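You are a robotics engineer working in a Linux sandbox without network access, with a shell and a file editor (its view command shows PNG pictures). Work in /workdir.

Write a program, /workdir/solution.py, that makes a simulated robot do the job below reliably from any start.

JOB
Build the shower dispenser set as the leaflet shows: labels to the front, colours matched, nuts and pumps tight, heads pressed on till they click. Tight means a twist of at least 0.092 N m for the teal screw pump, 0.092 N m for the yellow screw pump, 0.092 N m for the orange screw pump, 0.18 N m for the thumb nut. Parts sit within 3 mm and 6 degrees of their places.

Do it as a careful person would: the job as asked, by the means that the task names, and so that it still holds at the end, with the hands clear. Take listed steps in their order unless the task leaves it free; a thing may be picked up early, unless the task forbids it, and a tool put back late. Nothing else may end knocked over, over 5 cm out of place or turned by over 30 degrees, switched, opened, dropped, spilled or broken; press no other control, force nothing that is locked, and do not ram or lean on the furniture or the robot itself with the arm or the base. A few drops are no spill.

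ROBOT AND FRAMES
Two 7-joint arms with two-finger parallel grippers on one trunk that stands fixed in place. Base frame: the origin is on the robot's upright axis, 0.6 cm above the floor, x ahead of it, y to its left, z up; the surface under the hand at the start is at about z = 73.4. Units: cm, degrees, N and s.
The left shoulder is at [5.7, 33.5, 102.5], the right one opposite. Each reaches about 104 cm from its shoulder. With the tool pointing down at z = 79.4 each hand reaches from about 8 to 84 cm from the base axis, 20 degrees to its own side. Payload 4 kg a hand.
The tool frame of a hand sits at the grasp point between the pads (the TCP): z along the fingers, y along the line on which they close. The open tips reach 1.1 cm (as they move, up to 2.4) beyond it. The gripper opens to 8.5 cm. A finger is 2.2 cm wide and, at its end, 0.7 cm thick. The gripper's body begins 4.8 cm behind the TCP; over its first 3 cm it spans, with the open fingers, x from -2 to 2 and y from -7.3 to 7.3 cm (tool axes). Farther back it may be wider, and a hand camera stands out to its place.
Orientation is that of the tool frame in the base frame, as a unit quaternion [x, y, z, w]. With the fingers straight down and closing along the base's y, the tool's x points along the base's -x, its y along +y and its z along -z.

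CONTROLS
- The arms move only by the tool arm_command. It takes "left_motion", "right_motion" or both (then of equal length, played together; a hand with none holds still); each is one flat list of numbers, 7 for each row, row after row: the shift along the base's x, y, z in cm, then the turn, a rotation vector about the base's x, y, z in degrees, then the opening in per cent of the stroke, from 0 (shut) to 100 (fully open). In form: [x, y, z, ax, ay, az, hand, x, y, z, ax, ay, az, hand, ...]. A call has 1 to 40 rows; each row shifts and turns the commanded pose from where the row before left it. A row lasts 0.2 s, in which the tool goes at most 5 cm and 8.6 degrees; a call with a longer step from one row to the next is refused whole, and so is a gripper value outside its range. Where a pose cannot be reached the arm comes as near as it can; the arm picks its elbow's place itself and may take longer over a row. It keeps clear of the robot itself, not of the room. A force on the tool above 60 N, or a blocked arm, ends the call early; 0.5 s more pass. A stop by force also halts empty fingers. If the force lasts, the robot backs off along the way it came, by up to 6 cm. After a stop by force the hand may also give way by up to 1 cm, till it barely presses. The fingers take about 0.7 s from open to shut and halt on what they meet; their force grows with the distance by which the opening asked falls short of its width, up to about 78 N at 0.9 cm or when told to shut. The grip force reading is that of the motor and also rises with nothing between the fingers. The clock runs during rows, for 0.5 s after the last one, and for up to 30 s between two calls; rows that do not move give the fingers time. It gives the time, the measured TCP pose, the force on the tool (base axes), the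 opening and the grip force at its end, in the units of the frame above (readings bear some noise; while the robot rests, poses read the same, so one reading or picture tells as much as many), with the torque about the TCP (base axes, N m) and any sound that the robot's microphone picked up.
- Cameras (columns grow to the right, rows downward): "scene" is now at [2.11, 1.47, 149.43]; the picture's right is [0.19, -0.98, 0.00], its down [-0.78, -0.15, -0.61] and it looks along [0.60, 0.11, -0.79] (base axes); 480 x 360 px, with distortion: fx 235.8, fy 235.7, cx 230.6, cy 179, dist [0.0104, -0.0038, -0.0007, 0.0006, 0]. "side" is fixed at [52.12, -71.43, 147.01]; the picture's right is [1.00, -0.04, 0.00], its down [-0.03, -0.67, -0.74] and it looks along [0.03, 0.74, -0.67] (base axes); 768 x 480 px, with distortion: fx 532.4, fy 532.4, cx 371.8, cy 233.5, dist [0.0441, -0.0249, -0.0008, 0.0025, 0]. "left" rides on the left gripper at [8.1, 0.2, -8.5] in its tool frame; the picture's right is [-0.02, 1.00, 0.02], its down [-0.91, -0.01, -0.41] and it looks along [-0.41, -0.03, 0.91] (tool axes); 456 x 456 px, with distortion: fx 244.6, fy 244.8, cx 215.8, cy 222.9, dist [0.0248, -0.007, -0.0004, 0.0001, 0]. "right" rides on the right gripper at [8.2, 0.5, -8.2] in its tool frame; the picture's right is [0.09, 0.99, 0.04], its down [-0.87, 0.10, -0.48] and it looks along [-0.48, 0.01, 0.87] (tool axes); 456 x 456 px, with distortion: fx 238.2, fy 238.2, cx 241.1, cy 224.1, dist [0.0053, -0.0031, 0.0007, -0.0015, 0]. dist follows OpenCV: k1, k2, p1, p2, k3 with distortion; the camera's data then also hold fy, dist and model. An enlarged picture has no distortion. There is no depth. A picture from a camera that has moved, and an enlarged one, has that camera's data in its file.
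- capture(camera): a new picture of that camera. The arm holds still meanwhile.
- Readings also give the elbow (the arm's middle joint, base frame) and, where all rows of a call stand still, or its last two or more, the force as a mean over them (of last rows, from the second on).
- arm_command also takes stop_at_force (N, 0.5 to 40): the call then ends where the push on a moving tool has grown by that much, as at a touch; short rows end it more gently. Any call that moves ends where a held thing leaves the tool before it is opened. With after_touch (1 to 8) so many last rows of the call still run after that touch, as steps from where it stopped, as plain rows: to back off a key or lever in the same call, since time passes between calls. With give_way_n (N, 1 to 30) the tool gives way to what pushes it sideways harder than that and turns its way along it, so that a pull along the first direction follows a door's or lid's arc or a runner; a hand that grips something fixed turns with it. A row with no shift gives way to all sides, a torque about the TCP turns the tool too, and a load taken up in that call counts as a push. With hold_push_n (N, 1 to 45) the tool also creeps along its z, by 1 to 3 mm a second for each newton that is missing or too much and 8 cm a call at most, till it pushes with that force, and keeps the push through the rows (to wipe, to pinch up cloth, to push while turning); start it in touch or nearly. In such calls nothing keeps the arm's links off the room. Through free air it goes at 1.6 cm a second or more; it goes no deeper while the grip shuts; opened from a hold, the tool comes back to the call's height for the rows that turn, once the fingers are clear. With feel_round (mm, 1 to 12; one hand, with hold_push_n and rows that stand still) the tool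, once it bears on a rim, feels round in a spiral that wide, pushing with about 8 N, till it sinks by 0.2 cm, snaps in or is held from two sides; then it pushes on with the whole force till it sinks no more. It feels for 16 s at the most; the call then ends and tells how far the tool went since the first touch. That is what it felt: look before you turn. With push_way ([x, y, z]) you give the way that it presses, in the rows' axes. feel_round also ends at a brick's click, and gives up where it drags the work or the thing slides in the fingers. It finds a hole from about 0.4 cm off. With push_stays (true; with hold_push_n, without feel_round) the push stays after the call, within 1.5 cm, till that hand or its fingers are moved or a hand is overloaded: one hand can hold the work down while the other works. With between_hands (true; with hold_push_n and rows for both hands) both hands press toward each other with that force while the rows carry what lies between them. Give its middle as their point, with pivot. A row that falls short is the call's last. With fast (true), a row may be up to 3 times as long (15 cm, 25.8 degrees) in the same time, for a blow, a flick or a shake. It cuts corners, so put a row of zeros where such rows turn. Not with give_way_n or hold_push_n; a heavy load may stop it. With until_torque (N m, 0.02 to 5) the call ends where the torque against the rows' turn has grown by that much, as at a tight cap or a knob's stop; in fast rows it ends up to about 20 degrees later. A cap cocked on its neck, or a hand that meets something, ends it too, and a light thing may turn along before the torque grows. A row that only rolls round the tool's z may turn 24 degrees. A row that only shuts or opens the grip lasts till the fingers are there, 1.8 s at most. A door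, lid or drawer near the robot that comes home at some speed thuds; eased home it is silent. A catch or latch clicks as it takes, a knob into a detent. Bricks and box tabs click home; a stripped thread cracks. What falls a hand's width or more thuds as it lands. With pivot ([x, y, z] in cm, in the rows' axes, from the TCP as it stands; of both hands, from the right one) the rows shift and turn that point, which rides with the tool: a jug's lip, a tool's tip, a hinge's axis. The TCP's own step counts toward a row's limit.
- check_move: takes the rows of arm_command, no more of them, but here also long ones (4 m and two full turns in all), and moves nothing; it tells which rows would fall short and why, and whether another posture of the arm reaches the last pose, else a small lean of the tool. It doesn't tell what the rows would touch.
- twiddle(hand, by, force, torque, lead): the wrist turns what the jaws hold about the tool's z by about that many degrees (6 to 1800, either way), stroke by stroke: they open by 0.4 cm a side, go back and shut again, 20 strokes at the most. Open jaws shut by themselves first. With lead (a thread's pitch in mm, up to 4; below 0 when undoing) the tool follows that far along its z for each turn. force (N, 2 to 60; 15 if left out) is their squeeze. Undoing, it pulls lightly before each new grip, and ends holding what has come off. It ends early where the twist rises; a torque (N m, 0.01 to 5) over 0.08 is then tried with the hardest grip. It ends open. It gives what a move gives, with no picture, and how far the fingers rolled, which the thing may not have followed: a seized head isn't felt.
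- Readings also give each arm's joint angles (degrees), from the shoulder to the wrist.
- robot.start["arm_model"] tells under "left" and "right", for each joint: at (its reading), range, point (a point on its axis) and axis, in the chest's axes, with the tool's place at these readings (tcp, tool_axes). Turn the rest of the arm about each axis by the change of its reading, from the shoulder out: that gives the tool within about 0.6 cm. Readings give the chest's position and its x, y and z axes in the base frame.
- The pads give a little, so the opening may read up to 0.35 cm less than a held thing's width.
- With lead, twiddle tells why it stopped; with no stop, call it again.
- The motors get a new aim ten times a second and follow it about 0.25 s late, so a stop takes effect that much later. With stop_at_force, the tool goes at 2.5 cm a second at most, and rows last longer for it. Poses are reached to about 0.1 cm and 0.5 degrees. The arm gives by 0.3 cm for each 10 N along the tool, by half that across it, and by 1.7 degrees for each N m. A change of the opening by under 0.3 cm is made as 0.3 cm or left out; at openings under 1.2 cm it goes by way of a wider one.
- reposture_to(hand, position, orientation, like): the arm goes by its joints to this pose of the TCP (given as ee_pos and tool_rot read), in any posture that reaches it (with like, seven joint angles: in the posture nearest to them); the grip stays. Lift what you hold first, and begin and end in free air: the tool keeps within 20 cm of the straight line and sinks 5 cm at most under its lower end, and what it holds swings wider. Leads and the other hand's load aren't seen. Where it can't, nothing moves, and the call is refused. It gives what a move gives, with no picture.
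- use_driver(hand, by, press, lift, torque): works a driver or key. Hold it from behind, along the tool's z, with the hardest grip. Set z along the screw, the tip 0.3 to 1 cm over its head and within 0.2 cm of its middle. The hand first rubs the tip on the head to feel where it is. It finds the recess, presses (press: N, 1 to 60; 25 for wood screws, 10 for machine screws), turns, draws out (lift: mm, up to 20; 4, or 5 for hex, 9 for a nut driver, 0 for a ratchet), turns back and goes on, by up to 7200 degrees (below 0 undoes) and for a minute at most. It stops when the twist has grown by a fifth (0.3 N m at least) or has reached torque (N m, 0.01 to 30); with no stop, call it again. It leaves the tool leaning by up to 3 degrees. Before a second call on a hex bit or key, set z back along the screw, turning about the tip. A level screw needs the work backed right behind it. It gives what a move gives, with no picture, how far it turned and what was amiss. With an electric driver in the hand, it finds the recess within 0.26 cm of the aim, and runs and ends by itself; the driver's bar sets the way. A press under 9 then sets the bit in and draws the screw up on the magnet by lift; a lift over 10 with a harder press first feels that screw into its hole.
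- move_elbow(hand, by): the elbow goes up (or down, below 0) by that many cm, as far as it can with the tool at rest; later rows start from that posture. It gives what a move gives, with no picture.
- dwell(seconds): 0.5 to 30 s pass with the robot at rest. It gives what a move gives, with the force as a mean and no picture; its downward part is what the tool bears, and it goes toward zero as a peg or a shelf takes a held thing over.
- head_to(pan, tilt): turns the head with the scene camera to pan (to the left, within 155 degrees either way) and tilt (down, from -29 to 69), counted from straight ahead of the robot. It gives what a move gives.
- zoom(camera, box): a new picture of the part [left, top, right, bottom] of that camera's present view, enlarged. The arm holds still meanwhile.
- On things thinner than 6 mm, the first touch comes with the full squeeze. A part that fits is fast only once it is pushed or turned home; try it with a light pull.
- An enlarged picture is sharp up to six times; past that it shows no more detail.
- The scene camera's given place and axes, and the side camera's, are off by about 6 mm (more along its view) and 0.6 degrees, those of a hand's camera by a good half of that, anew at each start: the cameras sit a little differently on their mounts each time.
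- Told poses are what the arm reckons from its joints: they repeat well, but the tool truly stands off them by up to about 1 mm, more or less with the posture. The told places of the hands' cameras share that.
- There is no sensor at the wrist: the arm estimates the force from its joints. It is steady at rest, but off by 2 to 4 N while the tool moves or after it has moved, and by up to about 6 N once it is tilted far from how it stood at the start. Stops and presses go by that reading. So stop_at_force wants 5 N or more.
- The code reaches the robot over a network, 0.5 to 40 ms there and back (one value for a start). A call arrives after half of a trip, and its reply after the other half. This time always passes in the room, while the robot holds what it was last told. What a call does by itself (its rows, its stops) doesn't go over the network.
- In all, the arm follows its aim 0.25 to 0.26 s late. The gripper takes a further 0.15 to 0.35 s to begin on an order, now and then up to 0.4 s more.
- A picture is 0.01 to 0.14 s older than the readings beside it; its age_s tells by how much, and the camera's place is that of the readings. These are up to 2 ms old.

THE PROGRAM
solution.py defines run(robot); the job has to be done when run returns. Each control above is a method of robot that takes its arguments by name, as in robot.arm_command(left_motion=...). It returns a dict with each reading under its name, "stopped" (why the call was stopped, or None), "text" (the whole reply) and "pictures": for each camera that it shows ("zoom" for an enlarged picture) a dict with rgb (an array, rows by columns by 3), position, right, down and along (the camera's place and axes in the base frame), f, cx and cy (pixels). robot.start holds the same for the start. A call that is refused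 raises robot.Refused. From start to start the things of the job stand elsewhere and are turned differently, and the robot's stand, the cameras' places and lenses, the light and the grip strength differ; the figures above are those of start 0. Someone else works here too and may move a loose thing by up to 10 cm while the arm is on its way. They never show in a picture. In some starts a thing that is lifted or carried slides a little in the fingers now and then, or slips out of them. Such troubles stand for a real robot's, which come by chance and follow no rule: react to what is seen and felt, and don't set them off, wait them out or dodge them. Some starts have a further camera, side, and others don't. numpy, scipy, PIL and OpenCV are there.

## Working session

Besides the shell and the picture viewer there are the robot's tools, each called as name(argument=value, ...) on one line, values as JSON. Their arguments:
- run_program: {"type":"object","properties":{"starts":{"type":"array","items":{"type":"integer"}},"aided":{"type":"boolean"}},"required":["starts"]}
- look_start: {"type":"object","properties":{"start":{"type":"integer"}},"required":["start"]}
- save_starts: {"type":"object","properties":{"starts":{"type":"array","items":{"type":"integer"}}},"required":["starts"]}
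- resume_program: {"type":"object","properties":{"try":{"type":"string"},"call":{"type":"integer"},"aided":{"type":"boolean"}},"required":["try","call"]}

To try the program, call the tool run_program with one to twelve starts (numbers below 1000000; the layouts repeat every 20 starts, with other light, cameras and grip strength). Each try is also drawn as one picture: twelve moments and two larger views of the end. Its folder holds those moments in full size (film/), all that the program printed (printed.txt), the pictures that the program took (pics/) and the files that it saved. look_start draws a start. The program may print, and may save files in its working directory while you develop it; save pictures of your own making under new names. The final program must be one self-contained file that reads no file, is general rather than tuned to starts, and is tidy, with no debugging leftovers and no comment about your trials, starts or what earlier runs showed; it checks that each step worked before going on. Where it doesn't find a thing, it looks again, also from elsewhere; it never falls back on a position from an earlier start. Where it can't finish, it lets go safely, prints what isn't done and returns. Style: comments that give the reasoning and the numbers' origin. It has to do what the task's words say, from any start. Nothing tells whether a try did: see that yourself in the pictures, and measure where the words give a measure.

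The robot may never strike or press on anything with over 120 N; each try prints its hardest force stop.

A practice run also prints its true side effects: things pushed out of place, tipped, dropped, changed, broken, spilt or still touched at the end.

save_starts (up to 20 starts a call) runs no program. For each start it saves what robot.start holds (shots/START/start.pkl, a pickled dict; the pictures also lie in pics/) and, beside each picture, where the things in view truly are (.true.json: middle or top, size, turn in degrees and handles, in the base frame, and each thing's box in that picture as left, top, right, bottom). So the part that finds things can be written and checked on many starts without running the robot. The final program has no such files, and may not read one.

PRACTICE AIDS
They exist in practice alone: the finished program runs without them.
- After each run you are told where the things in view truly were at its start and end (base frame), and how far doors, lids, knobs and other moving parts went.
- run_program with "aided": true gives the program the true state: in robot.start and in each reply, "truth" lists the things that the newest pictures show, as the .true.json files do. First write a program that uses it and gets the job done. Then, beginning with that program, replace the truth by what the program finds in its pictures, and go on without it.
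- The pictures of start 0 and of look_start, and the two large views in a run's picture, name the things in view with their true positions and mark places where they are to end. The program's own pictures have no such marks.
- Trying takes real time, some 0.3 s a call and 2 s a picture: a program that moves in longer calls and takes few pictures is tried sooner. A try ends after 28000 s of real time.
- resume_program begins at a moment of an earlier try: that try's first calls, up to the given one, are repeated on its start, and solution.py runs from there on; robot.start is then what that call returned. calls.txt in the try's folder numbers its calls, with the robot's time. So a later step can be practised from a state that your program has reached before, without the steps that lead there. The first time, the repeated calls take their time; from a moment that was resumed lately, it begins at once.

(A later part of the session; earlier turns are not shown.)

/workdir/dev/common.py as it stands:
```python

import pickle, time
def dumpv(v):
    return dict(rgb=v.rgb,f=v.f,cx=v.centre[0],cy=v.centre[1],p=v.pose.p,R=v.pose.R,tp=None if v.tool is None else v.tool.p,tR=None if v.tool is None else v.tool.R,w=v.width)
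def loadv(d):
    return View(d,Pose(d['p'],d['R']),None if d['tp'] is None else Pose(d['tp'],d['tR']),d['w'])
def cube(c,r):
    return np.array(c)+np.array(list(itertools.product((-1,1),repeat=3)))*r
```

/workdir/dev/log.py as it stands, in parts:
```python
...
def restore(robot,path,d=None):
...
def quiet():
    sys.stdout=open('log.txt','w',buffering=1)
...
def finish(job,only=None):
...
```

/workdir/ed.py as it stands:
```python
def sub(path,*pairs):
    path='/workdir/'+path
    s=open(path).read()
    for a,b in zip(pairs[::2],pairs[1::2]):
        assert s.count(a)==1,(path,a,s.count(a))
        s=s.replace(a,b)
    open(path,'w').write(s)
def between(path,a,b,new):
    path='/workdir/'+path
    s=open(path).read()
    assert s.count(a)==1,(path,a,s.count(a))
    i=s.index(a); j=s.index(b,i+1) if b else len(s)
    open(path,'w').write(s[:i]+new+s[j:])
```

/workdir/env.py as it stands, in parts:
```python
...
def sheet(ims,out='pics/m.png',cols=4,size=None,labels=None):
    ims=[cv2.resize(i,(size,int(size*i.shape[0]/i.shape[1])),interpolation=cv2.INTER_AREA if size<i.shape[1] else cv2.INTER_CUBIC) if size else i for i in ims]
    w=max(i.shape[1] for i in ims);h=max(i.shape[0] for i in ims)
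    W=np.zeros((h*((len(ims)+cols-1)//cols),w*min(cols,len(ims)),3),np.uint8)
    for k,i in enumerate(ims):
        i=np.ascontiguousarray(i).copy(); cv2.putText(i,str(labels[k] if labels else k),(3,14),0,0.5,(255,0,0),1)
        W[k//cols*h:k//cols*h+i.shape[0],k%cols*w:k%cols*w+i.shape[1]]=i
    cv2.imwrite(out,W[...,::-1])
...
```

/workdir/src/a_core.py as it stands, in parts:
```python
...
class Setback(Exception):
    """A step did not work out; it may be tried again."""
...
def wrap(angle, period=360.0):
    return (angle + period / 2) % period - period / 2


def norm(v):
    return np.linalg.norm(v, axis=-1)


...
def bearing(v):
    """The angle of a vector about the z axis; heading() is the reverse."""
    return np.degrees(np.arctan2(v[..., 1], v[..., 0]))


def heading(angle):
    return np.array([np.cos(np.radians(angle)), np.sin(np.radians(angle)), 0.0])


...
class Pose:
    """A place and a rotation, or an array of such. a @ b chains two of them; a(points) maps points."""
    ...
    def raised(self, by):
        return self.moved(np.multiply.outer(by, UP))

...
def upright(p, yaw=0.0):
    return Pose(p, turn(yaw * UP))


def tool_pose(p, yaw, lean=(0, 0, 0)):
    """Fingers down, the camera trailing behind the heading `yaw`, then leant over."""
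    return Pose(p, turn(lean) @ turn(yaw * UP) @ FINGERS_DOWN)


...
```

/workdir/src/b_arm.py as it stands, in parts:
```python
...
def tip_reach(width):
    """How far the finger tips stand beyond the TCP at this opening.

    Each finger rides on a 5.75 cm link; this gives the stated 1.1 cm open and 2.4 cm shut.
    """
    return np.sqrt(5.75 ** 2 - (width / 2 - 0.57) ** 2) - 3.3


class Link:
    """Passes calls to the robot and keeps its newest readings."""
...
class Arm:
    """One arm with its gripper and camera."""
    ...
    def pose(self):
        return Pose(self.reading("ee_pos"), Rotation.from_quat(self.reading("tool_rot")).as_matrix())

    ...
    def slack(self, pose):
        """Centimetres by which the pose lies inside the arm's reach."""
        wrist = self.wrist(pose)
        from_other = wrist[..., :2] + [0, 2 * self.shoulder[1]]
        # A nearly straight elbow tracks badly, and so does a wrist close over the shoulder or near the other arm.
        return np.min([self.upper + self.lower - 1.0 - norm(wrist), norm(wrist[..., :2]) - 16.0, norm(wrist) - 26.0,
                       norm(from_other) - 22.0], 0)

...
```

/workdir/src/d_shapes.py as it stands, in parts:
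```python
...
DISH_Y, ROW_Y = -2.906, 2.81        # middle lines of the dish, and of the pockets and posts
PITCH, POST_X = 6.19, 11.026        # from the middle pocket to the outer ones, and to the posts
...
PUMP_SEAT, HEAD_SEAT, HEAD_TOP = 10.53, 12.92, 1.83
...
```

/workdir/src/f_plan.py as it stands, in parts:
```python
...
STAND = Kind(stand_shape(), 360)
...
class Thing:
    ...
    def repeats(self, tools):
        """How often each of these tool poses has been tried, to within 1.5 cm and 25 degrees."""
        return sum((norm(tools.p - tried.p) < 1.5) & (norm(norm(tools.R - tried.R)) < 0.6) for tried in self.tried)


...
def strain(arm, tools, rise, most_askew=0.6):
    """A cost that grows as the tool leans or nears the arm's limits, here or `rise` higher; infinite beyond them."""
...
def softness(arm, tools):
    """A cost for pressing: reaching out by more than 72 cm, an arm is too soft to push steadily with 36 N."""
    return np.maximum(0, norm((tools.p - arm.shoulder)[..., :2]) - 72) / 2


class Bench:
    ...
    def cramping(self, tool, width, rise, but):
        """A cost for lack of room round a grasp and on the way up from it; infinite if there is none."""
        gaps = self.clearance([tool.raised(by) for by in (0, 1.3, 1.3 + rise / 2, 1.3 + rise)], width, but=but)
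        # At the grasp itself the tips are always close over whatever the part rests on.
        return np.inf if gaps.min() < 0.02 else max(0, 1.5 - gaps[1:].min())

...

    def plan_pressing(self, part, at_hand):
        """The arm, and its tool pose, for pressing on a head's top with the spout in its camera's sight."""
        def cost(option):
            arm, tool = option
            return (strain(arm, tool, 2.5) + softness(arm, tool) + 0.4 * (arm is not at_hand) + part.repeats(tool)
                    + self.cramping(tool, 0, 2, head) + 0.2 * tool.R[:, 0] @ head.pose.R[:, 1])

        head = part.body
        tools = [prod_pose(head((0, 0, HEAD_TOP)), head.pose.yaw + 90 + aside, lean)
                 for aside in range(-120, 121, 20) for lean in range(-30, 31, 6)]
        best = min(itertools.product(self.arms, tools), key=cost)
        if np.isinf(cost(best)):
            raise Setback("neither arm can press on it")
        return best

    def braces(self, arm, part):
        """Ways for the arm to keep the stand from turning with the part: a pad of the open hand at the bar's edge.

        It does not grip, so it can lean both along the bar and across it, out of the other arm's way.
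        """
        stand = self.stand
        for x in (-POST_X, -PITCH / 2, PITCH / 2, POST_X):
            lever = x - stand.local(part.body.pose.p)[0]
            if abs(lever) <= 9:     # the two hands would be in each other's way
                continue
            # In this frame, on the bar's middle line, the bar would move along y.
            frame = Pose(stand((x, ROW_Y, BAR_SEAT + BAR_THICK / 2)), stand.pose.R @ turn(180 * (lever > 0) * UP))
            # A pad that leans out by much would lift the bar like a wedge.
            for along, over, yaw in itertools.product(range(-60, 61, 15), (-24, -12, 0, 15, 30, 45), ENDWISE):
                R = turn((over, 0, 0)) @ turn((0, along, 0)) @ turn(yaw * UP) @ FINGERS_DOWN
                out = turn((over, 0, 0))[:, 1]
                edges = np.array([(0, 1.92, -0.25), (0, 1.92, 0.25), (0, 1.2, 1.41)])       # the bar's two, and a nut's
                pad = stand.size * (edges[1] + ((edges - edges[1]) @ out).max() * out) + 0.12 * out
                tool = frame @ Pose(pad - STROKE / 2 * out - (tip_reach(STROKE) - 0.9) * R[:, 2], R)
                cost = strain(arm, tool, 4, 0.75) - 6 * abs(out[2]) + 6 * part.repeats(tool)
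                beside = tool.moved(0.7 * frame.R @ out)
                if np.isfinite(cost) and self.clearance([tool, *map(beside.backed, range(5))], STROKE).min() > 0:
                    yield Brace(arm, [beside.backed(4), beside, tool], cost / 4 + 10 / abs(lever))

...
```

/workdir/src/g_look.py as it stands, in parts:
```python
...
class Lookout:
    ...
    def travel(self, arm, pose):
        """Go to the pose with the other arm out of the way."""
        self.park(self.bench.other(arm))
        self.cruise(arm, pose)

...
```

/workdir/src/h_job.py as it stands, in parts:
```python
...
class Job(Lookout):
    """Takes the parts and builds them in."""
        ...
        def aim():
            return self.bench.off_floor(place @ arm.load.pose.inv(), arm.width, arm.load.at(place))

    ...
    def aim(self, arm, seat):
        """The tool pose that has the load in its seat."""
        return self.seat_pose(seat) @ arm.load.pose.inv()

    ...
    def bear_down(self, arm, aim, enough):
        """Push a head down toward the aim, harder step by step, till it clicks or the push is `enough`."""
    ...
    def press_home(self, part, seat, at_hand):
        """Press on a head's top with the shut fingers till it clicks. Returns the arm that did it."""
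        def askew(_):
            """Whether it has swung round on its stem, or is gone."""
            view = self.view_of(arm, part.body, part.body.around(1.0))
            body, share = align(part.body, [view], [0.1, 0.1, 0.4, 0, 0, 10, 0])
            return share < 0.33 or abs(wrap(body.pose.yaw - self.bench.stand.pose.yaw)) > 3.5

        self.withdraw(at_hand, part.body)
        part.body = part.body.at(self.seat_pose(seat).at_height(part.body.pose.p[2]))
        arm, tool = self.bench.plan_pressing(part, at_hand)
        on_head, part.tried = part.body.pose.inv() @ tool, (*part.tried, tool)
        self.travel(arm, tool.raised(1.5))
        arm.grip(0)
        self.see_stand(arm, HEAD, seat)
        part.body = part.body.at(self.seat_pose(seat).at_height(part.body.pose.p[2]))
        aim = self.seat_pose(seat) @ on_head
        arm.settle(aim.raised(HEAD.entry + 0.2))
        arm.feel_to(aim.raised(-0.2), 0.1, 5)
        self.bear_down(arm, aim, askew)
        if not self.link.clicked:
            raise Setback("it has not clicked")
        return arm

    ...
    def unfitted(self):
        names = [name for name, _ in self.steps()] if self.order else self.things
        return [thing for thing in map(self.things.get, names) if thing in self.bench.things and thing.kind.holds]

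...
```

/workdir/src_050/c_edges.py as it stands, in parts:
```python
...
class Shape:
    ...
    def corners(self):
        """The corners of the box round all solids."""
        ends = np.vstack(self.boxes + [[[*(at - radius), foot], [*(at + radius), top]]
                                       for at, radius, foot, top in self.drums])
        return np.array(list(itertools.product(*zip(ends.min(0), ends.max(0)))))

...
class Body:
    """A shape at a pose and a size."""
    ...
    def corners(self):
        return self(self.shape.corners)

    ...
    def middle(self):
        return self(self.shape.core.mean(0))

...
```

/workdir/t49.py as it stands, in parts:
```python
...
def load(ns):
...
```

```bash
cd /workdir && ./hl 055_start237 600
```

```text
plan teal head left cost 2.2 w 2.2 lean 8  to [68.08  0.48 88.57] yaw 179 tilt 0
BEAR teal head left grip 46 <1,0,0.8> 0.79:3(2)<1,0,0.7> 0.67:5(4)<1,0,0.6> 0.66:8(3)<1,1,0.6> ~0.57:6(4)<1,1,0.5> 0.56:10(1)<1,0,0.5> ~0.48:8(4)<-0,0,0.4> 0.47:12(2)<1,0,0.4> 0.46:15(5)<1,0,0.4> 0.50:0(2)<1,0,0.4> False
prod left lean 12 aside -80 reach 71
BEAR teal head left tips <1,0,0.5> 0.47:4(5)<1,0,0.4> 0.46:6(5)<1,0,0.4> 0.43:9(4)<-0,2,0.5> 0.35:13(3)<-0,6,0.6> 0.33:16(4)<1,2,0.4> 0.02:14(1)<1,0,-0.0> 0.05:0(5)<1,0,-0.0> True
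check teal head True [-0.06 -0.01  0.04] yaw 1 tilt 1
plan yellow head right cost 0.2 w 2.2 lean 0  to [61.44  0.58 88.57] yaw 179 tilt 0
BEAR yellow head right grip 40 <-0,1,0.8> 0.78:5(6)<-0,0,0.8> 0.72:8(3)<-0,0,0.7> ~0.67:9(5)<-0,0,0.6> 0.67:12(3)<-0,0,0.6> ~0.61:8(5)<-0,1,0.6> 0.60:12(2)<-0,0,0.6> ~0.60:15(5)<-0,1,0.6> 0.58:19(2)<-0,1,0.6> ~0.47:16(2)<-0,0,0.4> 0.50:3(3)<-0,0,0.5> False
prod right lean 0 aside 0 reach 65
BEAR yellow head right tips <-0,0,0.5> 0.40:6(3)<-0,0,0.5> 0.40:10(5)<-0,0,0.5> 0.39:14(1)<-0,0,0.5> 0.38:16(4)<-0,0,0.4> 0.37:20(5)<-0,0,0.5> 0.36:23(3)<-0,0,0.4> 0.33:25(6)<1,0,0.4> 0.29:29(3)<-0,0,0.4> 0.26:32(4)<-0,1,0.4> -0.16:39(2)<-0,1,-0.1> -0.10:4(3)<-0,0,-0.0> True
check yellow head True [ 0.02  0.   -0.02] yaw 0 tilt 0
plan orange head right cost 0.2 w 2.2 lean 0  to [54.88  0.6  88.57] yaw 180 tilt 0
BEAR orange head right grip 46 <-1,0,0.8> 0.81:6(3)<0,0,0.8> 0.72:9(4)<0,0,0.7> ~0.67:8(4)<0,0,0.6> 0.66:10(3)<-1,0,0.6> ~0.63:12(2)<-1,0,0.6> 0.62:16(4)<-1,0,0.6> ~0.51:13(4)<-1,0,0.5> 0.53:1(5)<-1,0,0.5> False
prod right lean 0 aside 0 reach 60
BEAR orange head right tips <0,1,0.5> 0.46:6(2)<0,0,0.5> 0.45:11(2)<0,1,0.5> 0.42:14(7)<-1,1,0.5> 0.41:18(1)<0,1,0.5> 0.38:22(4)<0,0,0.5> 0.36:24(1)<0,1,0.5> 0.29:28(3)<0,0,0.4> 0.25:31(5)<0,0,0.4> -0.15:28(6)<-1,0,-0.1> -0.11:4(4)<-1,0,-0.0> True
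check orange head True [-0.01 -0.07  0.  ] yaw -0 tilt 0
```

resume_program(try="051_start239", call=1058, aided=true)

```text
start 239: the program ran to its end; ended at 1960 s after 266 calls; force stops 0; side effects: none; picture: runs/056_start239/film.png
truly, at the start (base frame, cm): dispenser stand middle [59.2, 13.7, 79.9], turned 87.0 degrees; shampoo refill flask middle [44.3, 26.4, 79.6], turned 97.0 degrees; conditioner refill flask middle [61.8, 37.4, 79.6], turned 104.0 degrees; shower gel refill flask middle [73.5, 44.7, 79.6], turned -162.0 degrees; lock bar middle [46.0, 44.6, 75.5], turned -108.0 degrees; drip dish middle [37.8, 6.4, 74.6], turned -108.0 degrees; bamboo drip grid middle [34.1, 27.5, 74.6], turned 75.0 degrees; thumb nut middle [40.5, -6.4, 74.5], turned -104.0 degrees; thumb nut middle [35.9, -15.7, 74.5], turned -93.0 degrees; teal screw pump middle [64.2, -18.7, 81.5], turned 26.0 degrees; yellow screw pump middle [65.0, -25.1, 81.5], turned 5.0 degrees; orange screw pump middle [63.4, -12.2, 81.5], turned -83.0 degrees; teal pump head middle [46.1, -20.9, 74.8], turned -123.0 degrees; yellow pump head middle [50.0, -12.2, 74.8], turned -112.0 degrees; orange pump head middle [41.2, -14.6, 74.8], turned -63.0 degrees; pump rack middle [64.2, -18.7, 79.0], turned -83.0 degrees
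truly, at the end (base frame, cm): dispenser stand middle [59.3, 13.7, 79.9], turned 87.0 degrees; shampoo refill flask middle [56.0, 7.3, 80.6], turned 87.0 degrees; conditioner refill flask middle [56.4, 13.8, 80.6], turned 87.0 degrees; shower gel refill flask middle [56.7, 20.4, 80.6], turned 87.0 degrees; lock bar middle [56.4, 13.8, 84.6], turned 87.0 degrees; drip dish middle [62.4, 13.5, 75.6], turned -93.0 degrees; bamboo drip grid middle [62.4, 13.6, 76.0], turned 87.0 degrees; thumb nut middle [56.9, 25.4, 85.4], turned -103.0 degrees; thumb nut middle [55.7, 2.2, 85.4], turned -89.0 degrees; teal screw pump middle [56.0, 7.3, 82.2], turned 68.0 degrees; yellow screw pump middle [56.4, 13.8, 82.2], turned -132.0 degrees; orange screw pump middle [56.7, 20.4, 82.2], turned 49.0 degrees; teal pump head middle [57.2, 7.2, 88.4], turned 87.0 degrees; yellow pump head middle [57.5, 13.8, 88.4], turned 87.0 degrees; orange pump head middle [57.8, 20.3, 88.4], turned 87.0 degrees; lock bar rest middle [46.2, 45.1, 74.6], turned -98.0 degrees
resume /workdir/runs/051_start239/state_orange_pump.pkl
DONE [] 351s
```

```bash
cd /workdir && ./hl 056_start239 600; grep -n -B1 -A22 "def head_shape" src/d_shapes.py; grep -n "HEAD_TOP\|HEAD_SEAT" src/d_shapes.py
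```

```text
plan teal head right cost 0.2 w 2.2 lean 0  to [56.07  7.37 87.45] yaw 87 tilt 0
BEAR teal head right grip 35 <-0,0,0.7> 0.78:5(4)<-0,0,0.7> 0.73:9(5)<-0,0,0.7> ~0.65:6(2)<-0,0,0.6> 0.63:10(2)<-0,0,0.6> ~0.61:10(3)<-0,0,0.6> 0.62:14(2)<-0,0,0.6> ~0.58:12(1)<-0,0,0.5> 0.58:16(4)<-0,0,0.5> ~0.47:16(3)<-0,0,0.4> 0.50:2(3)<-0,0,0.5> False
prod right lean 0 aside 0 reach 64
BEAR teal head right tips <-0,0,0.5> 0.42:6(1)<-0,0,0.5> 0.41:10(4)<-0,0,0.4> 0.40:13(2)<-0,0,0.4> 0.39:17(3)<-0,0,0.4> 0.38:20(4)<-0,1,0.4> 0.39:23(3)<-0,1,0.4> 0.37:25(5)<-0,0,0.4> 0.31:29(2)<-0,0,0.4> 0.26:33(3)<-0,1,0.3> -0.15:36(3)<-0,1,-0.1> -0.07:2(6)<-0,0,-0.1> True
check teal head True [-0.03 -0.   -0.02] yaw 0 tilt 0
plan yellow head right cost 0.7 w 2.2 lean 0  to [56.28 13.85 87.45] yaw 87 tilt 0
BEAR yellow head right grip 35 <-0,0,0.8> 0.82:4(4)<-0,0,0.8> 0.77:5(3)<-0,1,0.7> 0.76:10(4)<1,0,0.7> ~0.64:9(5)<1,1,0.6> 0.63:12(4)<-0,0,0.6> ~0.59:13(2)<-0,0,0.5> 0.59:15(4)<-0,1,0.5> ~0.47:14(2)<-0,0,0.4> 0.47:18(3)<-0,0,0.4> 0.49:2(3)<-0,0,0.4> False
prod left lean 0 aside 0 reach 54
BEAR yellow head left tips <-0,1,0.4> 0.42:6(4)<-0,1,0.4> 0.41:10(5)<-0,1,0.4> 0.40:16(4)<-0,1,0.4> 0.38:19(5)<-0,1,0.4> 0.36:23(3)<1,1,0.4> 0.33:26(5)<-0,0,0.3> 0.25:30(3)<1,1,0.3> -0.15:27(2)<-0,0,-0.1> -0.09:1(1)<-0,0,-0.1> True
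check yellow head True [ 0.   -0.   -0.04] yaw -0 tilt 0
plan orange head left cost 0.2 w 2.2 lean 0  to [56.71 20.42 87.45] yaw 87 tilt 0
BEAR orange head left grip 35 <-0,0,0.8> 0.77:6(4)<-0,0,0.7> 0.77:10(3)<-0,0,0.7> ~0.72:9(5)<-0,1,0.7> 0.69:12(2)<-0,1,0.7> ~0.59:10(1)<-0,0,0.6> 0.58:15(4)<-0,0,0.5> ~0.50:14(3)<-0,0,0.5> 0.49:20(3)<-0,0,0.4> 0.51:2(4)<-0,0,0.5> False
prod left lean 0 aside 0 reach 53
BEAR orange head left tips <-0,0,0.5> 0.44:4(5)<-0,1,0.5> 0.43:9(4)<-0,0,0.5> 0.42:14(4)<-0,0,0.5> 0.41:18(3)<-0,0,0.4> 0.37:22(6)<-0,0,0.4> 0.33:25(4)<-0,0,0.4> 0.26:29(2)<-0,0,0.3> -0.16:27(3)<-0,0,-0.1> -0.11:3(4)<-0,1,-0.1> True
check orange head True [ 0.02  0.02 -0.03] yaw -0 tilt 0
185-
186:def head_shape():
187-    """A cap with a spout."""
188-    shape = Shape(np.vstack([lattice((-0.55, 0.55), (-0.55, 0.55), (0.4, 1.6)),
189-                             lattice([0], (-1.7, -2.3, -2.9), [1.4])]))
190-    shape.drum(1.053, 0, 1.70, 8)
191-    shape.drum(0.917, 1.70, HEAD_TOP, 0)
192-    shape.ring(1.053, 0, 40, weight=0.5)
193-    shape.ring(0.53, 0, 16, weight=0.5)
194-    shape.ring(1.053, 1.70, 40, weight=0.5)
195-    shape.ring(0.917, HEAD_TOP, 40)
196-    for x, z in itertools.product((-1, 1), repeat=2):
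197-        shape.line((0.238 * x, -1.2, 1.37 + 0.153 * z), (0.238 * x, -3.15, 1.37 + 0.153 * z), 14, 1, 0.12, (x, 0, z))
198-    for z in (-1, 1):
199-        shape.line((-0.238, -3.15, 1.37 + 0.153 * z), (0.238, -3.15, 1.37 + 0.153 * z), 5, 1, 0.12, (0, -1, z))
200-    shape.box(0.33, 1.11, 1.125, 1.615, (0, -2.11))
201-    return shape
202-
203-
204-def rack_shape():
205-    """The wooden rack in which the pumps hang: a foot, two cheeks and a shelf."""
206-    shape = Shape(lattice((-8.5, -3.1, 3.1, 8.5), (-1.5, 0, 1.5), [RACK_TOP]))
207-    for half_y, foot, top in ((3.33, 0, 0.97), (2.1, 9.16, RACK_TOP)):
208-        shape.frame(9.19, half_y, top, (30, 10))
62:PUMP_SEAT, HEAD_SEAT, HEAD_TOP = 10.53, 12.92, 1.83
191:    shape.drum(0.917, 1.70, HEAD_TOP, 0)
195:    shape.ring(0.917, HEAD_TOP, 40)
```

```bash
cd /workdir && cat > /tmp/e3.py <<'EOF'
from ed import *
between('src/f_plan.py','def prod_pose(','def lowest_tip','''def prod_pose(point, yaw, lean):
    """The tool pose that has the shut fingers on the point: their end, 2.2 cm wide, or if it leans its lower edge."""
    return tool_pose(point, yaw, lean * heading(yaw + 90)) @ Pose([1.05 * np.sign(lean), 0, -tip_reach(0)])


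''')
EOF
PYTHONPATH=. python /tmp/e3.py; cat dev/xs.py; cat > dev/x12.py <<'EOF'
def run(robot):
    quiet(); job=restore(robot,'/workdir/runs/051_start237/state_orange_pump.pkl')
    global prod_pose
    pp0=prod_pose
    def forced(point,yaw,lean):
        k=len(job.unfitted())
        return pp0(point,yaw,lean if k==3 else np.copysign({2:24,1:6}[k],lean))
    prod_pose=forced
    ins=Job.install
    def few(s,*a):
        if len(_SB)>=3: raise RuntimeError("enough")
        return ins(s,*a)
    Job.install=few
    finish(job)
EOF
./mk x12
```

```text
def run(robot):
    import glob
    quiet()
    for f in sorted(glob.glob('/workdir/runs/0[2-9]*/state_*.pkl'),reverse=True):
        n=pickle.load(open(f,'rb'))['now']
        if abs(n['t']-robot.start['t'])<3 and norm(np.subtract(n['left_joint angles'],robot.start['left_joint angles']))<3 and norm(np.subtract(n['right_joint angles'],robot.start['right_joint angles']))<3: break
    else: return say('no state',robot.start['t'])
    say('resume',f); job=restore(robot,f)
    if '_sb' in f:
        first=[1]; ins=Job.install
        def once(s,*a):
            if first: first.pop(); raise Setback('resumed')
            return ins(s,*a)
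        Job.install=once
    finish(job,job.unfitted()[0].name)
```

resume_program(try="051_start237", call=1060, aided=true)

```text
start 237: the program ran to its end; ended at 1976 s after 285 calls; force stops 0; side effects: none; picture: runs/057_start237/film.png
truly, at the start (base frame, cm): dispenser stand middle [61.5, 3.5, 80.9], turned 179.0 degrees; shampoo refill flask middle [40.4, 30.2, 80.6], turned -17.0 degrees; conditioner refill flask middle [64.5, 26.7, 80.6], turned -116.0 degrees; shower gel refill flask middle [40.9, 40.7, 80.6], turned -147.0 degrees; lock bar middle [51.4, 43.6, 76.4], turned -74.0 degrees; drip dish middle [43.2, -4.2, 75.5], turned 98.0 degrees; bamboo drip grid middle [43.1, 19.3, 75.5], turned 158.0 degrees; thumb nut middle [47.9, -20.9, 75.4], turned -98.0 degrees; thumb nut middle [40.4, -24.3, 75.4], turned -65.0 degrees; teal screw pump middle [68.7, -24.3, 82.5], turned -38.0 degrees; yellow screw pump middle [70.7, -11.3, 82.5], turned 38.0 degrees; orange screw pump middle [69.7, -17.8, 82.5], turned 129.0 degrees; teal pump head middle [56.7, -13.6, 75.8], turned -82.0 degrees; yellow pump head middle [56.6, -28.6, 75.8], turned 78.0 degrees; orange pump head middle [57.8, -21.1, 75.8], turned -28.0 degrees; pump rack middle [69.7, -17.8, 80.0], turned -99.0 degrees
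truly, at the end (base frame, cm): dispenser stand middle [61.5, 3.5, 80.9], turned 179.0 degrees; shampoo refill flask middle [68.1, 0.5, 81.6], turned 179.0 degrees; conditioner refill flask middle [61.4, 0.6, 81.6], turned 178.0 degrees; shower gel refill flask middle [54.8, 0.6, 81.6], turned 178.0 degrees; lock bar middle [61.4, 0.6, 85.6], turned 179.0 degrees; drip dish middle [61.4, 6.7, 76.5], turned 179.0 degrees; bamboo drip grid middle [61.4, 6.6, 76.9], turned 179.0 degrees; thumb nut middle [73.2, 0.4, 86.5], turned -86.0 degrees; thumb nut middle [49.7, 0.7, 86.5], turned 6.0 degrees; teal screw pump middle [68.1, 0.5, 83.2], turned 70.0 degrees; yellow screw pump middle [61.4, 0.6, 83.2], turned 116.0 degrees; orange screw pump middle [54.8, 0.6, 83.2], turned -95.0 degrees; teal pump head middle [68.1, 1.7, 89.5], turned 180.0 degrees; yellow pump head middle [61.5, 1.7, 89.6], turned 180.0 degrees; orange pump head middle [57.8, -21.1, 75.8], turned -28.0 degrees; leaflet middle [90.0, 4.0, 87.7], turned -88.0 degrees
FAILED RuntimeError('enough') ['teal head: it has not clicked', 'yellow head: it does not sit right', 'yellow head: it does not sit right']
```

```bash
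cd /workdir && ./hl 057_start237 600
```

```text
plan teal head left cost 2.2 w 2.2 lean 8  to [68.08  0.48 88.57] yaw 179 tilt 0
BEAR teal head left grip 39 <1,0,0.8> 0.77:3(1)<1,0,0.7> 0.71:6(2)<1,0,0.7> 0.66:9(2)<1,0,0.6> ~0.61:7(2)<1,0,0.6> 0.60:10(5)<1,0,0.6> ~0.46:9(4)<-0,0,0.4> 0.47:11(5)<1,0,0.4> 0.47:0(5)<1,0,0.5> False
prod left lean 12 aside -100 reach 71
BEAR teal head left tips <1,0,0.5> 0.41:0(3)<1,0,0.5> False
teal head: it has not clicked
teal head(1) 0.10; best 0.55; inspect fit016 teal head [68.02  0.54 89.04] yaw 180 tilt 0
BEAR teal head left grip 47 <-1,0,0.5> 0.52:3(4)<-1,0,0.5> 0.51:6(5)<-1,0,0.5> 0.51:9(3)<0,0,0.4> ~0.46:8(4)<0,0,0.4> 0.46:12(3)<0,0,0.4> 0.43:14(2)<0,0,0.4> 0.40:18(5)<-1,0,0.4> 0.42:-0(5)<-1,0,0.4> False
prod left lean 12 aside -60 reach 71
BEAR teal head left tips <-1,0,0.4> 0.34:4(3)<-1,0,0.4> 0.33:7(4)<-1,0,0.4> 0.32:10(6)<-1,1,0.4> 0.31:12(3)<0,1,0.4> 0.30:16(6)<0,1,0.4> -0.04:16(5)<0,2,0.1> -0.00:1(5)<0,1,0.1> True
check teal head True [-0.05 -0.    0.06] yaw 0 tilt 1
plan yellow head right cost 0.2 w 2.2 lean 0  to [61.44  0.59 88.57] yaw 180 tilt 0
BEAR yellow head right grip 46 <0,0,0.7> 0.76:4(1)<-1,0,0.7> 0.74:9(1)<-1,0,0.7> ~0.66:7(5)<-1,0,0.6> 0.65:11(2)<-1,1,0.6> ~0.61:12(1)<-1,0,0.6> 0.60:16(3)<-1,1,0.6> ~0.60:13(5)<-1,1,0.6> 0.59:17(3)<-1,0,0.6> ~0.48:17(4)<-1,1,0.5> 0.50:3(5)<0,1,0.5> False
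prod right lean 24 aside 0 reach 65
BEAR yellow head right tips <0,1,0.5> 0.43:7(1)<0,1,0.5> 0.43:10(3)<0,1,0.5> 0.41:13(4)<0,1,0.5> 0.40:17(2)<0,1,0.5> 0.39:20(2)<0,2,0.5> 0.38:23(3)<0,2,0.5> 0.36:26(3)<0,3,0.5> 0.26:29(2)<0,10,0.5> -0.13:28(1)<0,7,0.4> -0.06:5(1)<0,7,0.4> True
check yellow head False [-0.02 -0.01 -0.01] yaw -0 tilt 7
check yellow head False [ 0.   -0.02  0.02] yaw 0 tilt 7
yellow head: it does not sit right
yellow head(1) 0.09; best 0.57; inspect fit059 yellow head [61.44  0.63 88.57] yaw 180 tilt 7
check yellow head False [-0.   -0.05  0.01] yaw -0 tilt 7
check yellow head False [-0.   -0.06  0.  ] yaw 0 tilt 7
yellow head: it does not sit right
```

```bash
cd /workdir && grep -n "askew\|^prod\|heard\|^   #" runs/057_start237/log.txt | cut -c1-220 | head -60; cat pn.py; ls runs/057_start237/film
```

```text
10:   #1081 t=1673 arm_command {'stop_at_force': 5} l [68.01, 0.67, 92.04] F [0.3, -0.4, 1.6] M [0.12, 0.11, 0.26] w 2.23 39.2 stopped in row 10 (left hand): force
16:prod left lean 12 aside -100 reach 71
19:   #1108 t=1698 arm_command {'stop_at_force': 5} l [68.56, 0.4, 93.51] F [0.0, 0.3, 0.9] M [-0.03, -0.05, 0.33] w 0.0 36.4 stopped in row 13 (left hand): force
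20:   fit013 askew q=0.00 d [0. 0. 0. 0. 0. 0.] at [68.02  0.51 89.04] yaw 179.5 size 1.066 0.1s
30:   #1145 t=1761 arm_command {'stop_at_force': 5} l [68.0, 0.62, 91.78] F [1.2, 0.0, 0.0] M [-0.11, 0.23, 0.24] w 2.23 47.0 stopped in row 5 (left hand): force
36:prod left lean 12 aside -60 reach 71
39:   #1174 t=1787 arm_command {'stop_at_force': 5} l [68.47, 0.73, 93.45] F [1.8, 0.5, 1.7] M [-0.11, 0.42, 0.4] w 0.0 36.7 stopped in row 11 (left hand): force
40:   fit024 askew q=0.81 d [ 0.06  0.02  0.06  0.    0.   -0.53] at [68.08  0.54 89.04] yaw 179.0 size 1.066 0.1s
41:   fit025 askew q=0.86 d [ 0.08 -0.04  0.02  0.    0.   -0.58] at [68.1   0.49 89.  ] yaw 179.0 size 1.066 0.1s
42:   fit026 askew q=0.83 d [ 0.04  0.05 -0.02  0.    0.   -0.57] at [68.06  0.57 88.96] yaw 179.0 size 1.066 0.1s
43:   fit027 askew q=0.84 d [ 0.07  0.03 -0.03  0.    0.   -0.65] at [68.09  0.55 88.95] yaw 178.9 size 1.066 0.1s
44:   fit028 askew q=0.79 d [ 0.08  0.04 -0.03  0.    0.   -0.44] at [68.11  0.56 88.95] yaw 179.1 size 1.066 0.1s
45:   fit029 askew q=0.83 d [ 0.08  0.01 -0.02  0.    0.    0.11] at [68.1   0.53 88.96] yaw 179.7 size 1.066 0.1s
46:   #1192 t=1793 arm_command {} l [68.51, 0.81, 93.06] F [2.6, 1.0, 15.7] M [-0.32, 0.47, 0.24] w 0.0 36.6 heard: snap
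61:   #1224 t=1835 arm_command {'stop_at_force': 5} r [61.5, 0.47, 91.94] F [0.6, 0.7, 2.1] M [-0.06, 0.06, 0.07] w 2.29 45.7 stopped in row 13 (right hand): force
67:prod right lean 24 aside 0 reach 65
70:   #1257 t=1865 arm_command {'stop_at_force': 5} r [61.46, 0.49, 93.59] F [0.3, 0.0, 2.6] M [-0.08, 0.18, 0.06] w 0.0 36.7 stopped in row 11 (right hand): force
71:   fit044 askew q=0.88 d [-0.06  0.08  0.22  0.    0.    0.01] at [61.45  0.61 89.28] yaw 179.5 size 1.066 0.1s
72:   fit045 askew q=0.90 d [ 0.02  0.1   0.22  0.    0.   -0.11] at [61.52  0.63 89.28] yaw 179.4 size 1.066 0.1s
73:   fit046 askew q=0.90 d [ 0.05  0.03  0.24  0.    0.   -0.13] at [61.55  0.56 89.3 ] yaw 179.4 size 1.066 0.1s
74:   fit047 askew q=0.90 d [ 0.04  0.09  0.25  0.    0.   -0.17] at [61.55  0.62 89.31] yaw 179.3 size 1.066 0.1s
75:   fit048 askew q=0.94 d [ 0.04  0.14  0.2   0.    0.   -0.16] at [61.55  0.67 89.26] yaw 179.3 size 1.066 0.1s
76:   fit049 askew q=0.94 d [ 0.05  0.13  0.2   0.    0.   -0.12] at [61.55  0.66 89.27] yaw 179.4 size 1.066 0.1s
77:   fit050 askew q=0.91 d [ 0.05  0.11  0.18  0.    0.   -0.15] at [61.55  0.64 89.24] yaw 179.4 size 1.066 0.1s
78:   fit051 askew q=0.92 d [ 0.03  0.11  0.13  0.    0.   -0.17] at [61.54  0.64 89.19] yaw 179.3 size 1.066 0.1s
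79:   fit052 askew q=0.95 d [ 0.02  0.15 -0.21  0.    0.   -0.27] at [61.52  0.68 88.85] yaw 179.2 size 1.066 0.1s
80:   #1284 t=1873 arm_command {} r [61.55, 0.28, 93.03] F [-0.2, 0.1, 28.0] M [-0.06, -0.01, -0.07] w 0.0 36.9 heard: snap
# picture numbers of the zoom calls in a range of calls
import sys,glob,json
def picmap(d):
    calls=[l.split() for l in open(d+'/calls.txt')]
    z=[int(c[0]) for c in calls if c[3]=='zoom']
    fs=sorted(glob.glob(d+'/pics/*zoom.png'),key=lambda f:int(f.split('/')[-1].split('_')[0]))
    return dict(zip(z,fs)),len(z),len(fs)
if __name__=='__main__':
    from env import *
    d='runs/'+sys.argv[1]; m,a,b=picmap(d); print(a,b)
    sel=[c for c in m if int(sys.argv[2])<=c<=int(sys.argv[3]) and json.load(open(m[c][:-3]+'json'))['position'][2]<140]
    print([(c,m[c].split('/')[-1][:-9]) for c in sel])
    sheet([pic(m[c])['rgb'] for c in sel],cols=6,size=260,labels=sel)
00_1641s.png
01_1641s.png
02_1731s.png
03_1731s.png
04_1731s.png
05_1826s.png
06_1826s.png
07_1922s.png
08_1922s.png
09_1922s.png
10_1976s.png
11_1976s.png
```

```bash
cd /workdir && python - <<'EOF'
from env import *
import cv2
ims=[cv2.imread('runs/057_start237/fit%03d.jpg'%k)[...,::-1] for k in (13,24,29,44,50,52)]
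sheet(ims,cols=3,size=440,labels=[13,24,29,44,50,52])
EOF
```

```text
(no output)
```

View /workdir/pics/m.png

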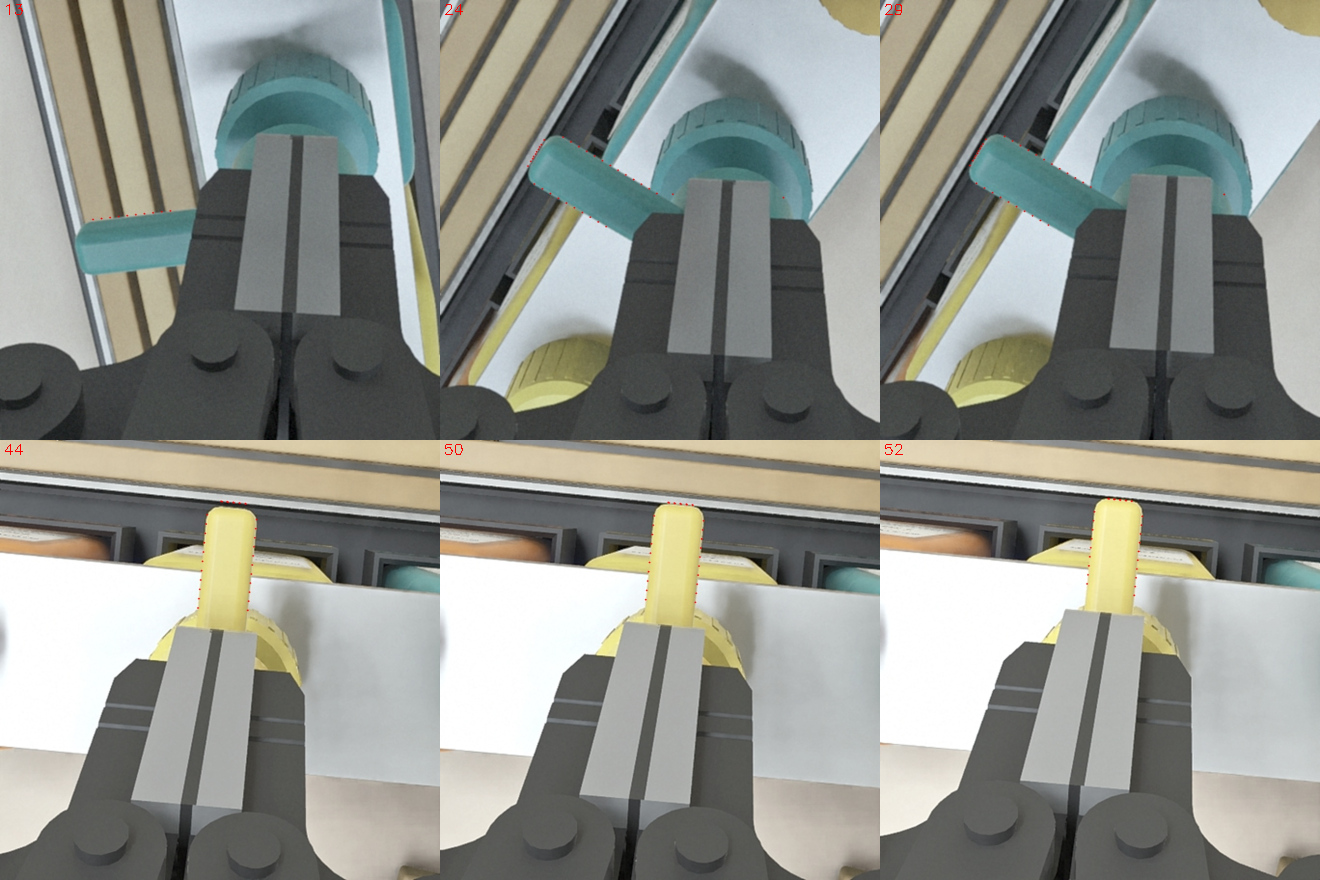

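```bash
cd /workdir && ls shots | tr '\n' ' '; cat > t53.py <<'EOF'
from env import *
import pickle,json,glob
src=''.join(open(f).read() for f in sorted(glob.glob('src/*.py'))); exec(src)
class R:
    class Refused(Exception): pass
for s in sorted(map(int,__import__('os').listdir('shots'))):
    r=R(); r.start=pickle.load(open(f'shots/{s}/start.pkl','rb')); L=Link(r); arms=[Arm(L,x) for x in('left','right')]
    T=json.load(open(glob.glob(f'shots/{s}/pics/*scene.true.json')[0])); T=T if isinstance(T,list) else T['things']
    st=[t for t in T if 'stand' in t['name']][0]; size=max(st['size'][:2])/np.ptp(STAND.shape.corners[:,0])
    if s==0: print(st,arms[0].upper,arms[0].lower,arms[0].hand_length)
    stand=Body(STAND.shape,upright(np.r_[st['centre'][:2],st['foot_top_z'][0]],st['yaw']),size)
    out=[]
    for x in(-PITCH,0,PITCH):
        p=stand((x,ROW_Y,HEAD_SEAT+HEAD_TOP)); best=(99,0)
        for a in arms:
            for lean in range(0,40):
                if any(a.slack(prod_pose(p,bearing(p-a.shoulder),sg*lean).raised(1.1))>=0 for sg in(1,-1)): best=min(best,(lean,round(norm((p-a.shoulder)[:2])))); break
        out.append(best)
    if max(out)[0]>0: print(s,s%20,out)
EOF
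python t53.py
```

```text
0 1 10 11 12 13 14 15 16 17 18 19 2 20 21 22 3 4 40 41 5 6 7 8 9 {'name': 'dispenser stand', 'centre': [64.5, 10.3, 79.0], 'size': [24.4, 11.5, 11.2], 'yaw': 15.0, 'tilt': 0, 'foot_top_z': [73.4, 84.6], 'box': [221, 133, 254, 196]} 42.08587530276637 31.44939109108474 30.95006623579342
17 17 [(4, 70), (0, 64), (0, 58)]
```

```bash
cd /workdir && sed -i 's/if max(out)\[0\]>0: print(s,s%20,out)/print(s,st["centre"],st["yaw"],out)/; s/if s==0: print.*/pass/' t53.py && python t53.py; grep -h "^plan.*head" runs/051_start252/log.txt
```

```text
0 [64.5, 10.3, 79.0] 15.0 [(0, 57), (0, 62), (0, 67)]
1 [49.0, 5.4, 79.3] 8.0 [(0, 45), (0, 49), (0, 55)]
2 [54.9, 2.4, 80.1] 82.0 [(0, 54), (0, 56), (0, 53)]
3 [57.5, -5.4, 80.5] -64.0 [(0, 60), (0, 61), (0, 61)]
4 [61.1, 13.1, 80.5] 163.0 [(0, 66), (0, 59), (0, 53)]
5 [59.3, 7.0, 79.9] 123.0 [(0, 64), (0, 58), (0, 53)]
6 [48.2, 9.2, 79.6] -91.0 [(0, 49), (0, 51), (0, 55)]
7 [65.5, 22.4, 79.3] -71.0 [(0, 61), (0, 63), (0, 66)]
8 [50.5, 12.8, 80.7] 16.0 [(0, 43), (0, 47), (0, 52)]
9 [57.2, -4.6, 80.0] -93.0 [(0, 63), (0, 61), (0, 58)]
10 [45.1, -1.3, 78.9] -15.0 [(0, 46), (0, 51), (0, 57)]
11 [51.2, 12.7, 79.7] -93.0 [(0, 51), (0, 52), (0, 55)]
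12 [61.6, 7.6, 80.1] -93.0 [(0, 62), (0, 64), (0, 67)]
13 [49.7, 5.4, 80.8] -101.0 [(0, 53), (0, 55), (0, 56)]
14 [46.8, 5.0, 80.2] -99.0 [(0, 50), (0, 52), (0, 53)]
15 [52.5, 21.1, 78.8] -70.0 [(0, 47), (0, 50), (0, 54)]
16 [53.6, 0.0, 80.3] 7.0 [(0, 52), (0, 56), (0, 61)]
17 [61.5, 3.5, 80.9] 179.0 [(4, 70), (0, 64), (0, 58)]
18 [60.8, 22.6, 79.9] -7.0 [(0, 49), (0, 55), (0, 62)]
19 [59.2, 13.7, 79.9] 87.0 [(0, 56), (0, 53), (0, 52)]
20 [64.5, 10.3, 79.0] 15.0 [(0, 57), (0, 62), (0, 67)]
21 [49.0, 5.3, 79.3] 8.0 [(0, 45), (0, 50), (0, 55)]
22 [54.9, 2.4, 80.1] 82.0 [(0, 55), (0, 55), (0, 53)]
40 [64.5, 10.3, 79.0] 15.0 [(0, 56), (0, 61), (0, 66)]
41 [49.0, 5.3, 79.3] 8.0 [(0, 45), (0, 50), (0, 55)]
```

```bash
cd /workdir && cat > /tmp/e4.py <<'EOF'
from ed import *
between('src/f_plan.py','def prod_pose(','def lowest_tip','''def prod_poses(arm, point):
    """Tool poses that have the end of the shut fingers on the point, upright or leaning back toward the shoulder.

    What is pressed comes to lie flat against that end. So past 4 degrees only its edge is used, 1.05 cm off its middle.
    """
    out = bearing(point - arm.shoulder)
    ways = [(yaw, lean, 0) for yaw in range(0, 360, 20) for lean in range(5)]
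    ways += [(out + 180, lean, 1.05) for lean in range(6, 31, 2)]
    return [tool_pose(point, yaw, -lean * heading(out + 90)) @ Pose([edge, 0, -tip_reach(0)])
            for yaw, lean, edge in ways]


''')
between('src/f_plan.py','    def plan_pressing(','    def braces','''    def plan_pressing(self, part, at_hand):
        """The arm and its tool pose for pressing on a head: flat above all, and with the spout in its camera's sight."""
        def cost(option):
            arm, tool = option
            return (strain(arm, tool, 1.3) + (180 - tool.tilt) / 2 + softness(arm, tool) + 0.4 * (arm is not at_hand)
                    + part.repeats(tool) + self.cramping(tool, 0, 2, head) + 0.4 * tool.R[:, 0] @ head.pose.R[:, 1])

        head = part.body
        best = min(((arm, tool) for arm in self.arms for tool in prod_poses(arm, head((0, 0, HEAD_TOP)))), key=cost)
        if np.isinf(cost(best)):
            raise Setback("neither arm can press on it")
        return best

''')
sub('src/h_job.py',
'''        def askew(_):
            """Whether it has swung round on its stem, or is gone."""
''','''        def amiss(_):
            """Whether it is seen to have swung round on its stem, or is gone from under the fingers."""
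''',
'''            return share < 0.33 or abs(wrap(body.pose.yaw - self.bench.stand.pose.yaw)) > 3.5
''','''            swung = share > 0.33 and abs(wrap(body.pose.yaw - self.bench.stand.pose.yaw)) > 3.5
            return swung or arm.pose.p[2] < aim.p[2] - 0.4
''',
'self.bear_down(arm, aim, askew)','self.bear_down(arm, aim, amiss)',
'self.travel(arm, tool.raised(1.5))','self.travel(arm, tool.raised(1.3))')
EOF
PYTHONPATH=. python /tmp/e4.py; cat > dev/x12.py <<'EOF'
def run(robot):
    quiet(); job=restore(robot,'/workdir/runs/051_start237/state_orange_pump.pkl')
    global prod_poses
    pp0=prod_poses
    def forced(arm,point):
        k=len(job.unfitted())
        return [t for t in pp0(arm,point) if k==3 or 180-t.tilt>9]
    prod_poses=forced
    ins=Job.install
    def few(s,*a):
        if len(_SB)>=1: raise RuntimeError("enough")
        return ins(s,*a)
    Job.install=few
    Job.check=lambda *a:None
    finish(job)
EOF
./mk x12; awk 'length>120' src/*.py
```

```text
        """The arm and its tool pose for pressing on a head: flat above all, and with the spout in its camera's sight."""
```

resume_program(try="051_start237", call=1060, aided=true)

```text
start 237: the program ran to its end; ended at 1856 s after 232 calls; force stops 0; side effects: none; picture: runs/058_start237/film.png
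truly, at the start (base frame, cm): dispenser stand middle [61.5, 3.5, 80.9], turned 179.0 degrees; shampoo refill flask middle [40.4, 30.2, 80.6], turned -17.0 degrees; conditioner refill flask middle [64.5, 26.7, 80.6], turned -116.0 degrees; shower gel refill flask middle [40.9, 40.7, 80.6], turned -147.0 degrees; lock bar middle [51.4, 43.6, 76.4], turned -74.0 degrees; drip dish middle [43.2, -4.2, 75.5], turned 98.0 degrees; bamboo drip grid middle [43.1, 19.3, 75.5], turned 158.0 degrees; thumb nut middle [47.9, -20.9, 75.4], turned -98.0 degrees; thumb nut middle [40.4, -24.3, 75.4], turned -65.0 degrees; teal screw pump middle [68.7, -24.3, 82.5], turned -38.0 degrees; yellow screw pump middle [70.7, -11.3, 82.5], turned 38.0 degrees; orange screw pump middle [69.7, -17.8, 82.5], turned 129.0 degrees; teal pump head middle [56.7, -13.6, 75.8], turned -82.0 degrees; yellow pump head middle [56.6, -28.6, 75.8], turned 78.0 degrees; orange pump head middle [57.8, -21.1, 75.8], turned -28.0 degrees; pump rack middle [69.7, -17.8, 80.0], turned -99.0 degrees
truly, at the end (base frame, cm): dispenser stand middle [61.5, 3.5, 80.9], turned 179.0 degrees; shampoo refill flask middle [68.1, 0.5, 81.6], turned 179.0 degrees; conditioner refill flask middle [61.4, 0.6, 81.6], turned 179.0 degrees; shower gel refill flask middle [54.9, 0.7, 81.6], turned 179.0 degrees; lock bar middle [61.4, 0.6, 85.6], turned 179.0 degrees; drip dish middle [61.4, 6.7, 76.5], turned 179.0 degrees; bamboo drip grid middle [61.4, 6.6, 76.9], turned 179.0 degrees; thumb nut middle [73.2, 0.4, 86.5], turned -86.0 degrees; thumb nut middle [49.7, 0.7, 86.5], turned 6.0 degrees; teal screw pump middle [68.1, 0.5, 83.2], turned 70.0 degrees; yellow screw pump middle [61.4, 0.6, 83.2], turned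 117.0 degrees; orange screw pump middle [54.9, 0.7, 83.2], turned -93.0 degrees; teal pump head middle [68.1, 1.6, 89.5], turned -180.0 degrees; yellow pump head middle [61.4, 1.8, 89.5], turned 179.0 degrees; orange pump head middle [54.8, 1.8, 89.5], turned -180.0 degrees; lock bar rest middle [51.6, 43.2, 75.5], turned -96.0 degrees
DONE [] 308s
```

```bash
cd /workdir && ./hl 058_start237 600 | grep -v "grip [0-9]"
```

```text
plan teal head left cost 2.2 w 2.2 lean 8  to [68.08  0.48 88.57] yaw 179 tilt 0
prod left lean 4 aside -9 reach 70
BEAR teal head left tips <1,2,0.5> 0.41:3(6)<1,2,0.5> 0.39:6(2)<1,3,0.5> 0.38:9(2)<1,3,0.5> 0.36:12(6)<1,3,0.5> 0.33:15(3)<1,2,0.4> -0.11:15(2)<1,2,-0.0> -0.08:2(2)<1,3,0.1> True
plan yellow head right cost 0.2 w 2.2 lean 0  to [61.45  0.62 88.57] yaw 179 tilt 0
prod right lean 10 aside -58 reach 66
BEAR yellow head right tips <-0,1,0.5> 0.41:5(2)<-0,1,0.5> 0.43:8(5)<-0,1,0.5> 0.42:12(5)<-0,1,0.5> 0.38:16(4)<-0,1,0.5> 0.36:19(2)<-0,1,0.5> 0.35:24(4)<-0,1,0.5> 0.32:25(2)<-0,2,0.5> 0.27:30(4)<-0,1,0.4> -0.14:29(4)<-0,3,0.1> -0.09:5(4)<-0,4,0.1> True
plan orange head right cost 0.2 w 2.2 lean 0  to [54.86  0.58 88.57] yaw 179 tilt 0
prod right lean 10 aside -55 reach 60
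BEAR orange head right tips <1,0,0.5> 0.37:5(5)<1,0,0.4> 0.37:9(5)<1,0,0.4> 0.35:13(3)<1,0,0.4> 0.35:16(6)<-0,3,0.5> 0.34:20(2)<1,4,0.5> 0.33:22(4)<1,4,0.5> 0.31:26(4)<-0,4,0.5> -0.15:28(4)<1,5,0.1> -0.09:4(9)<1,5,0.2> True
```

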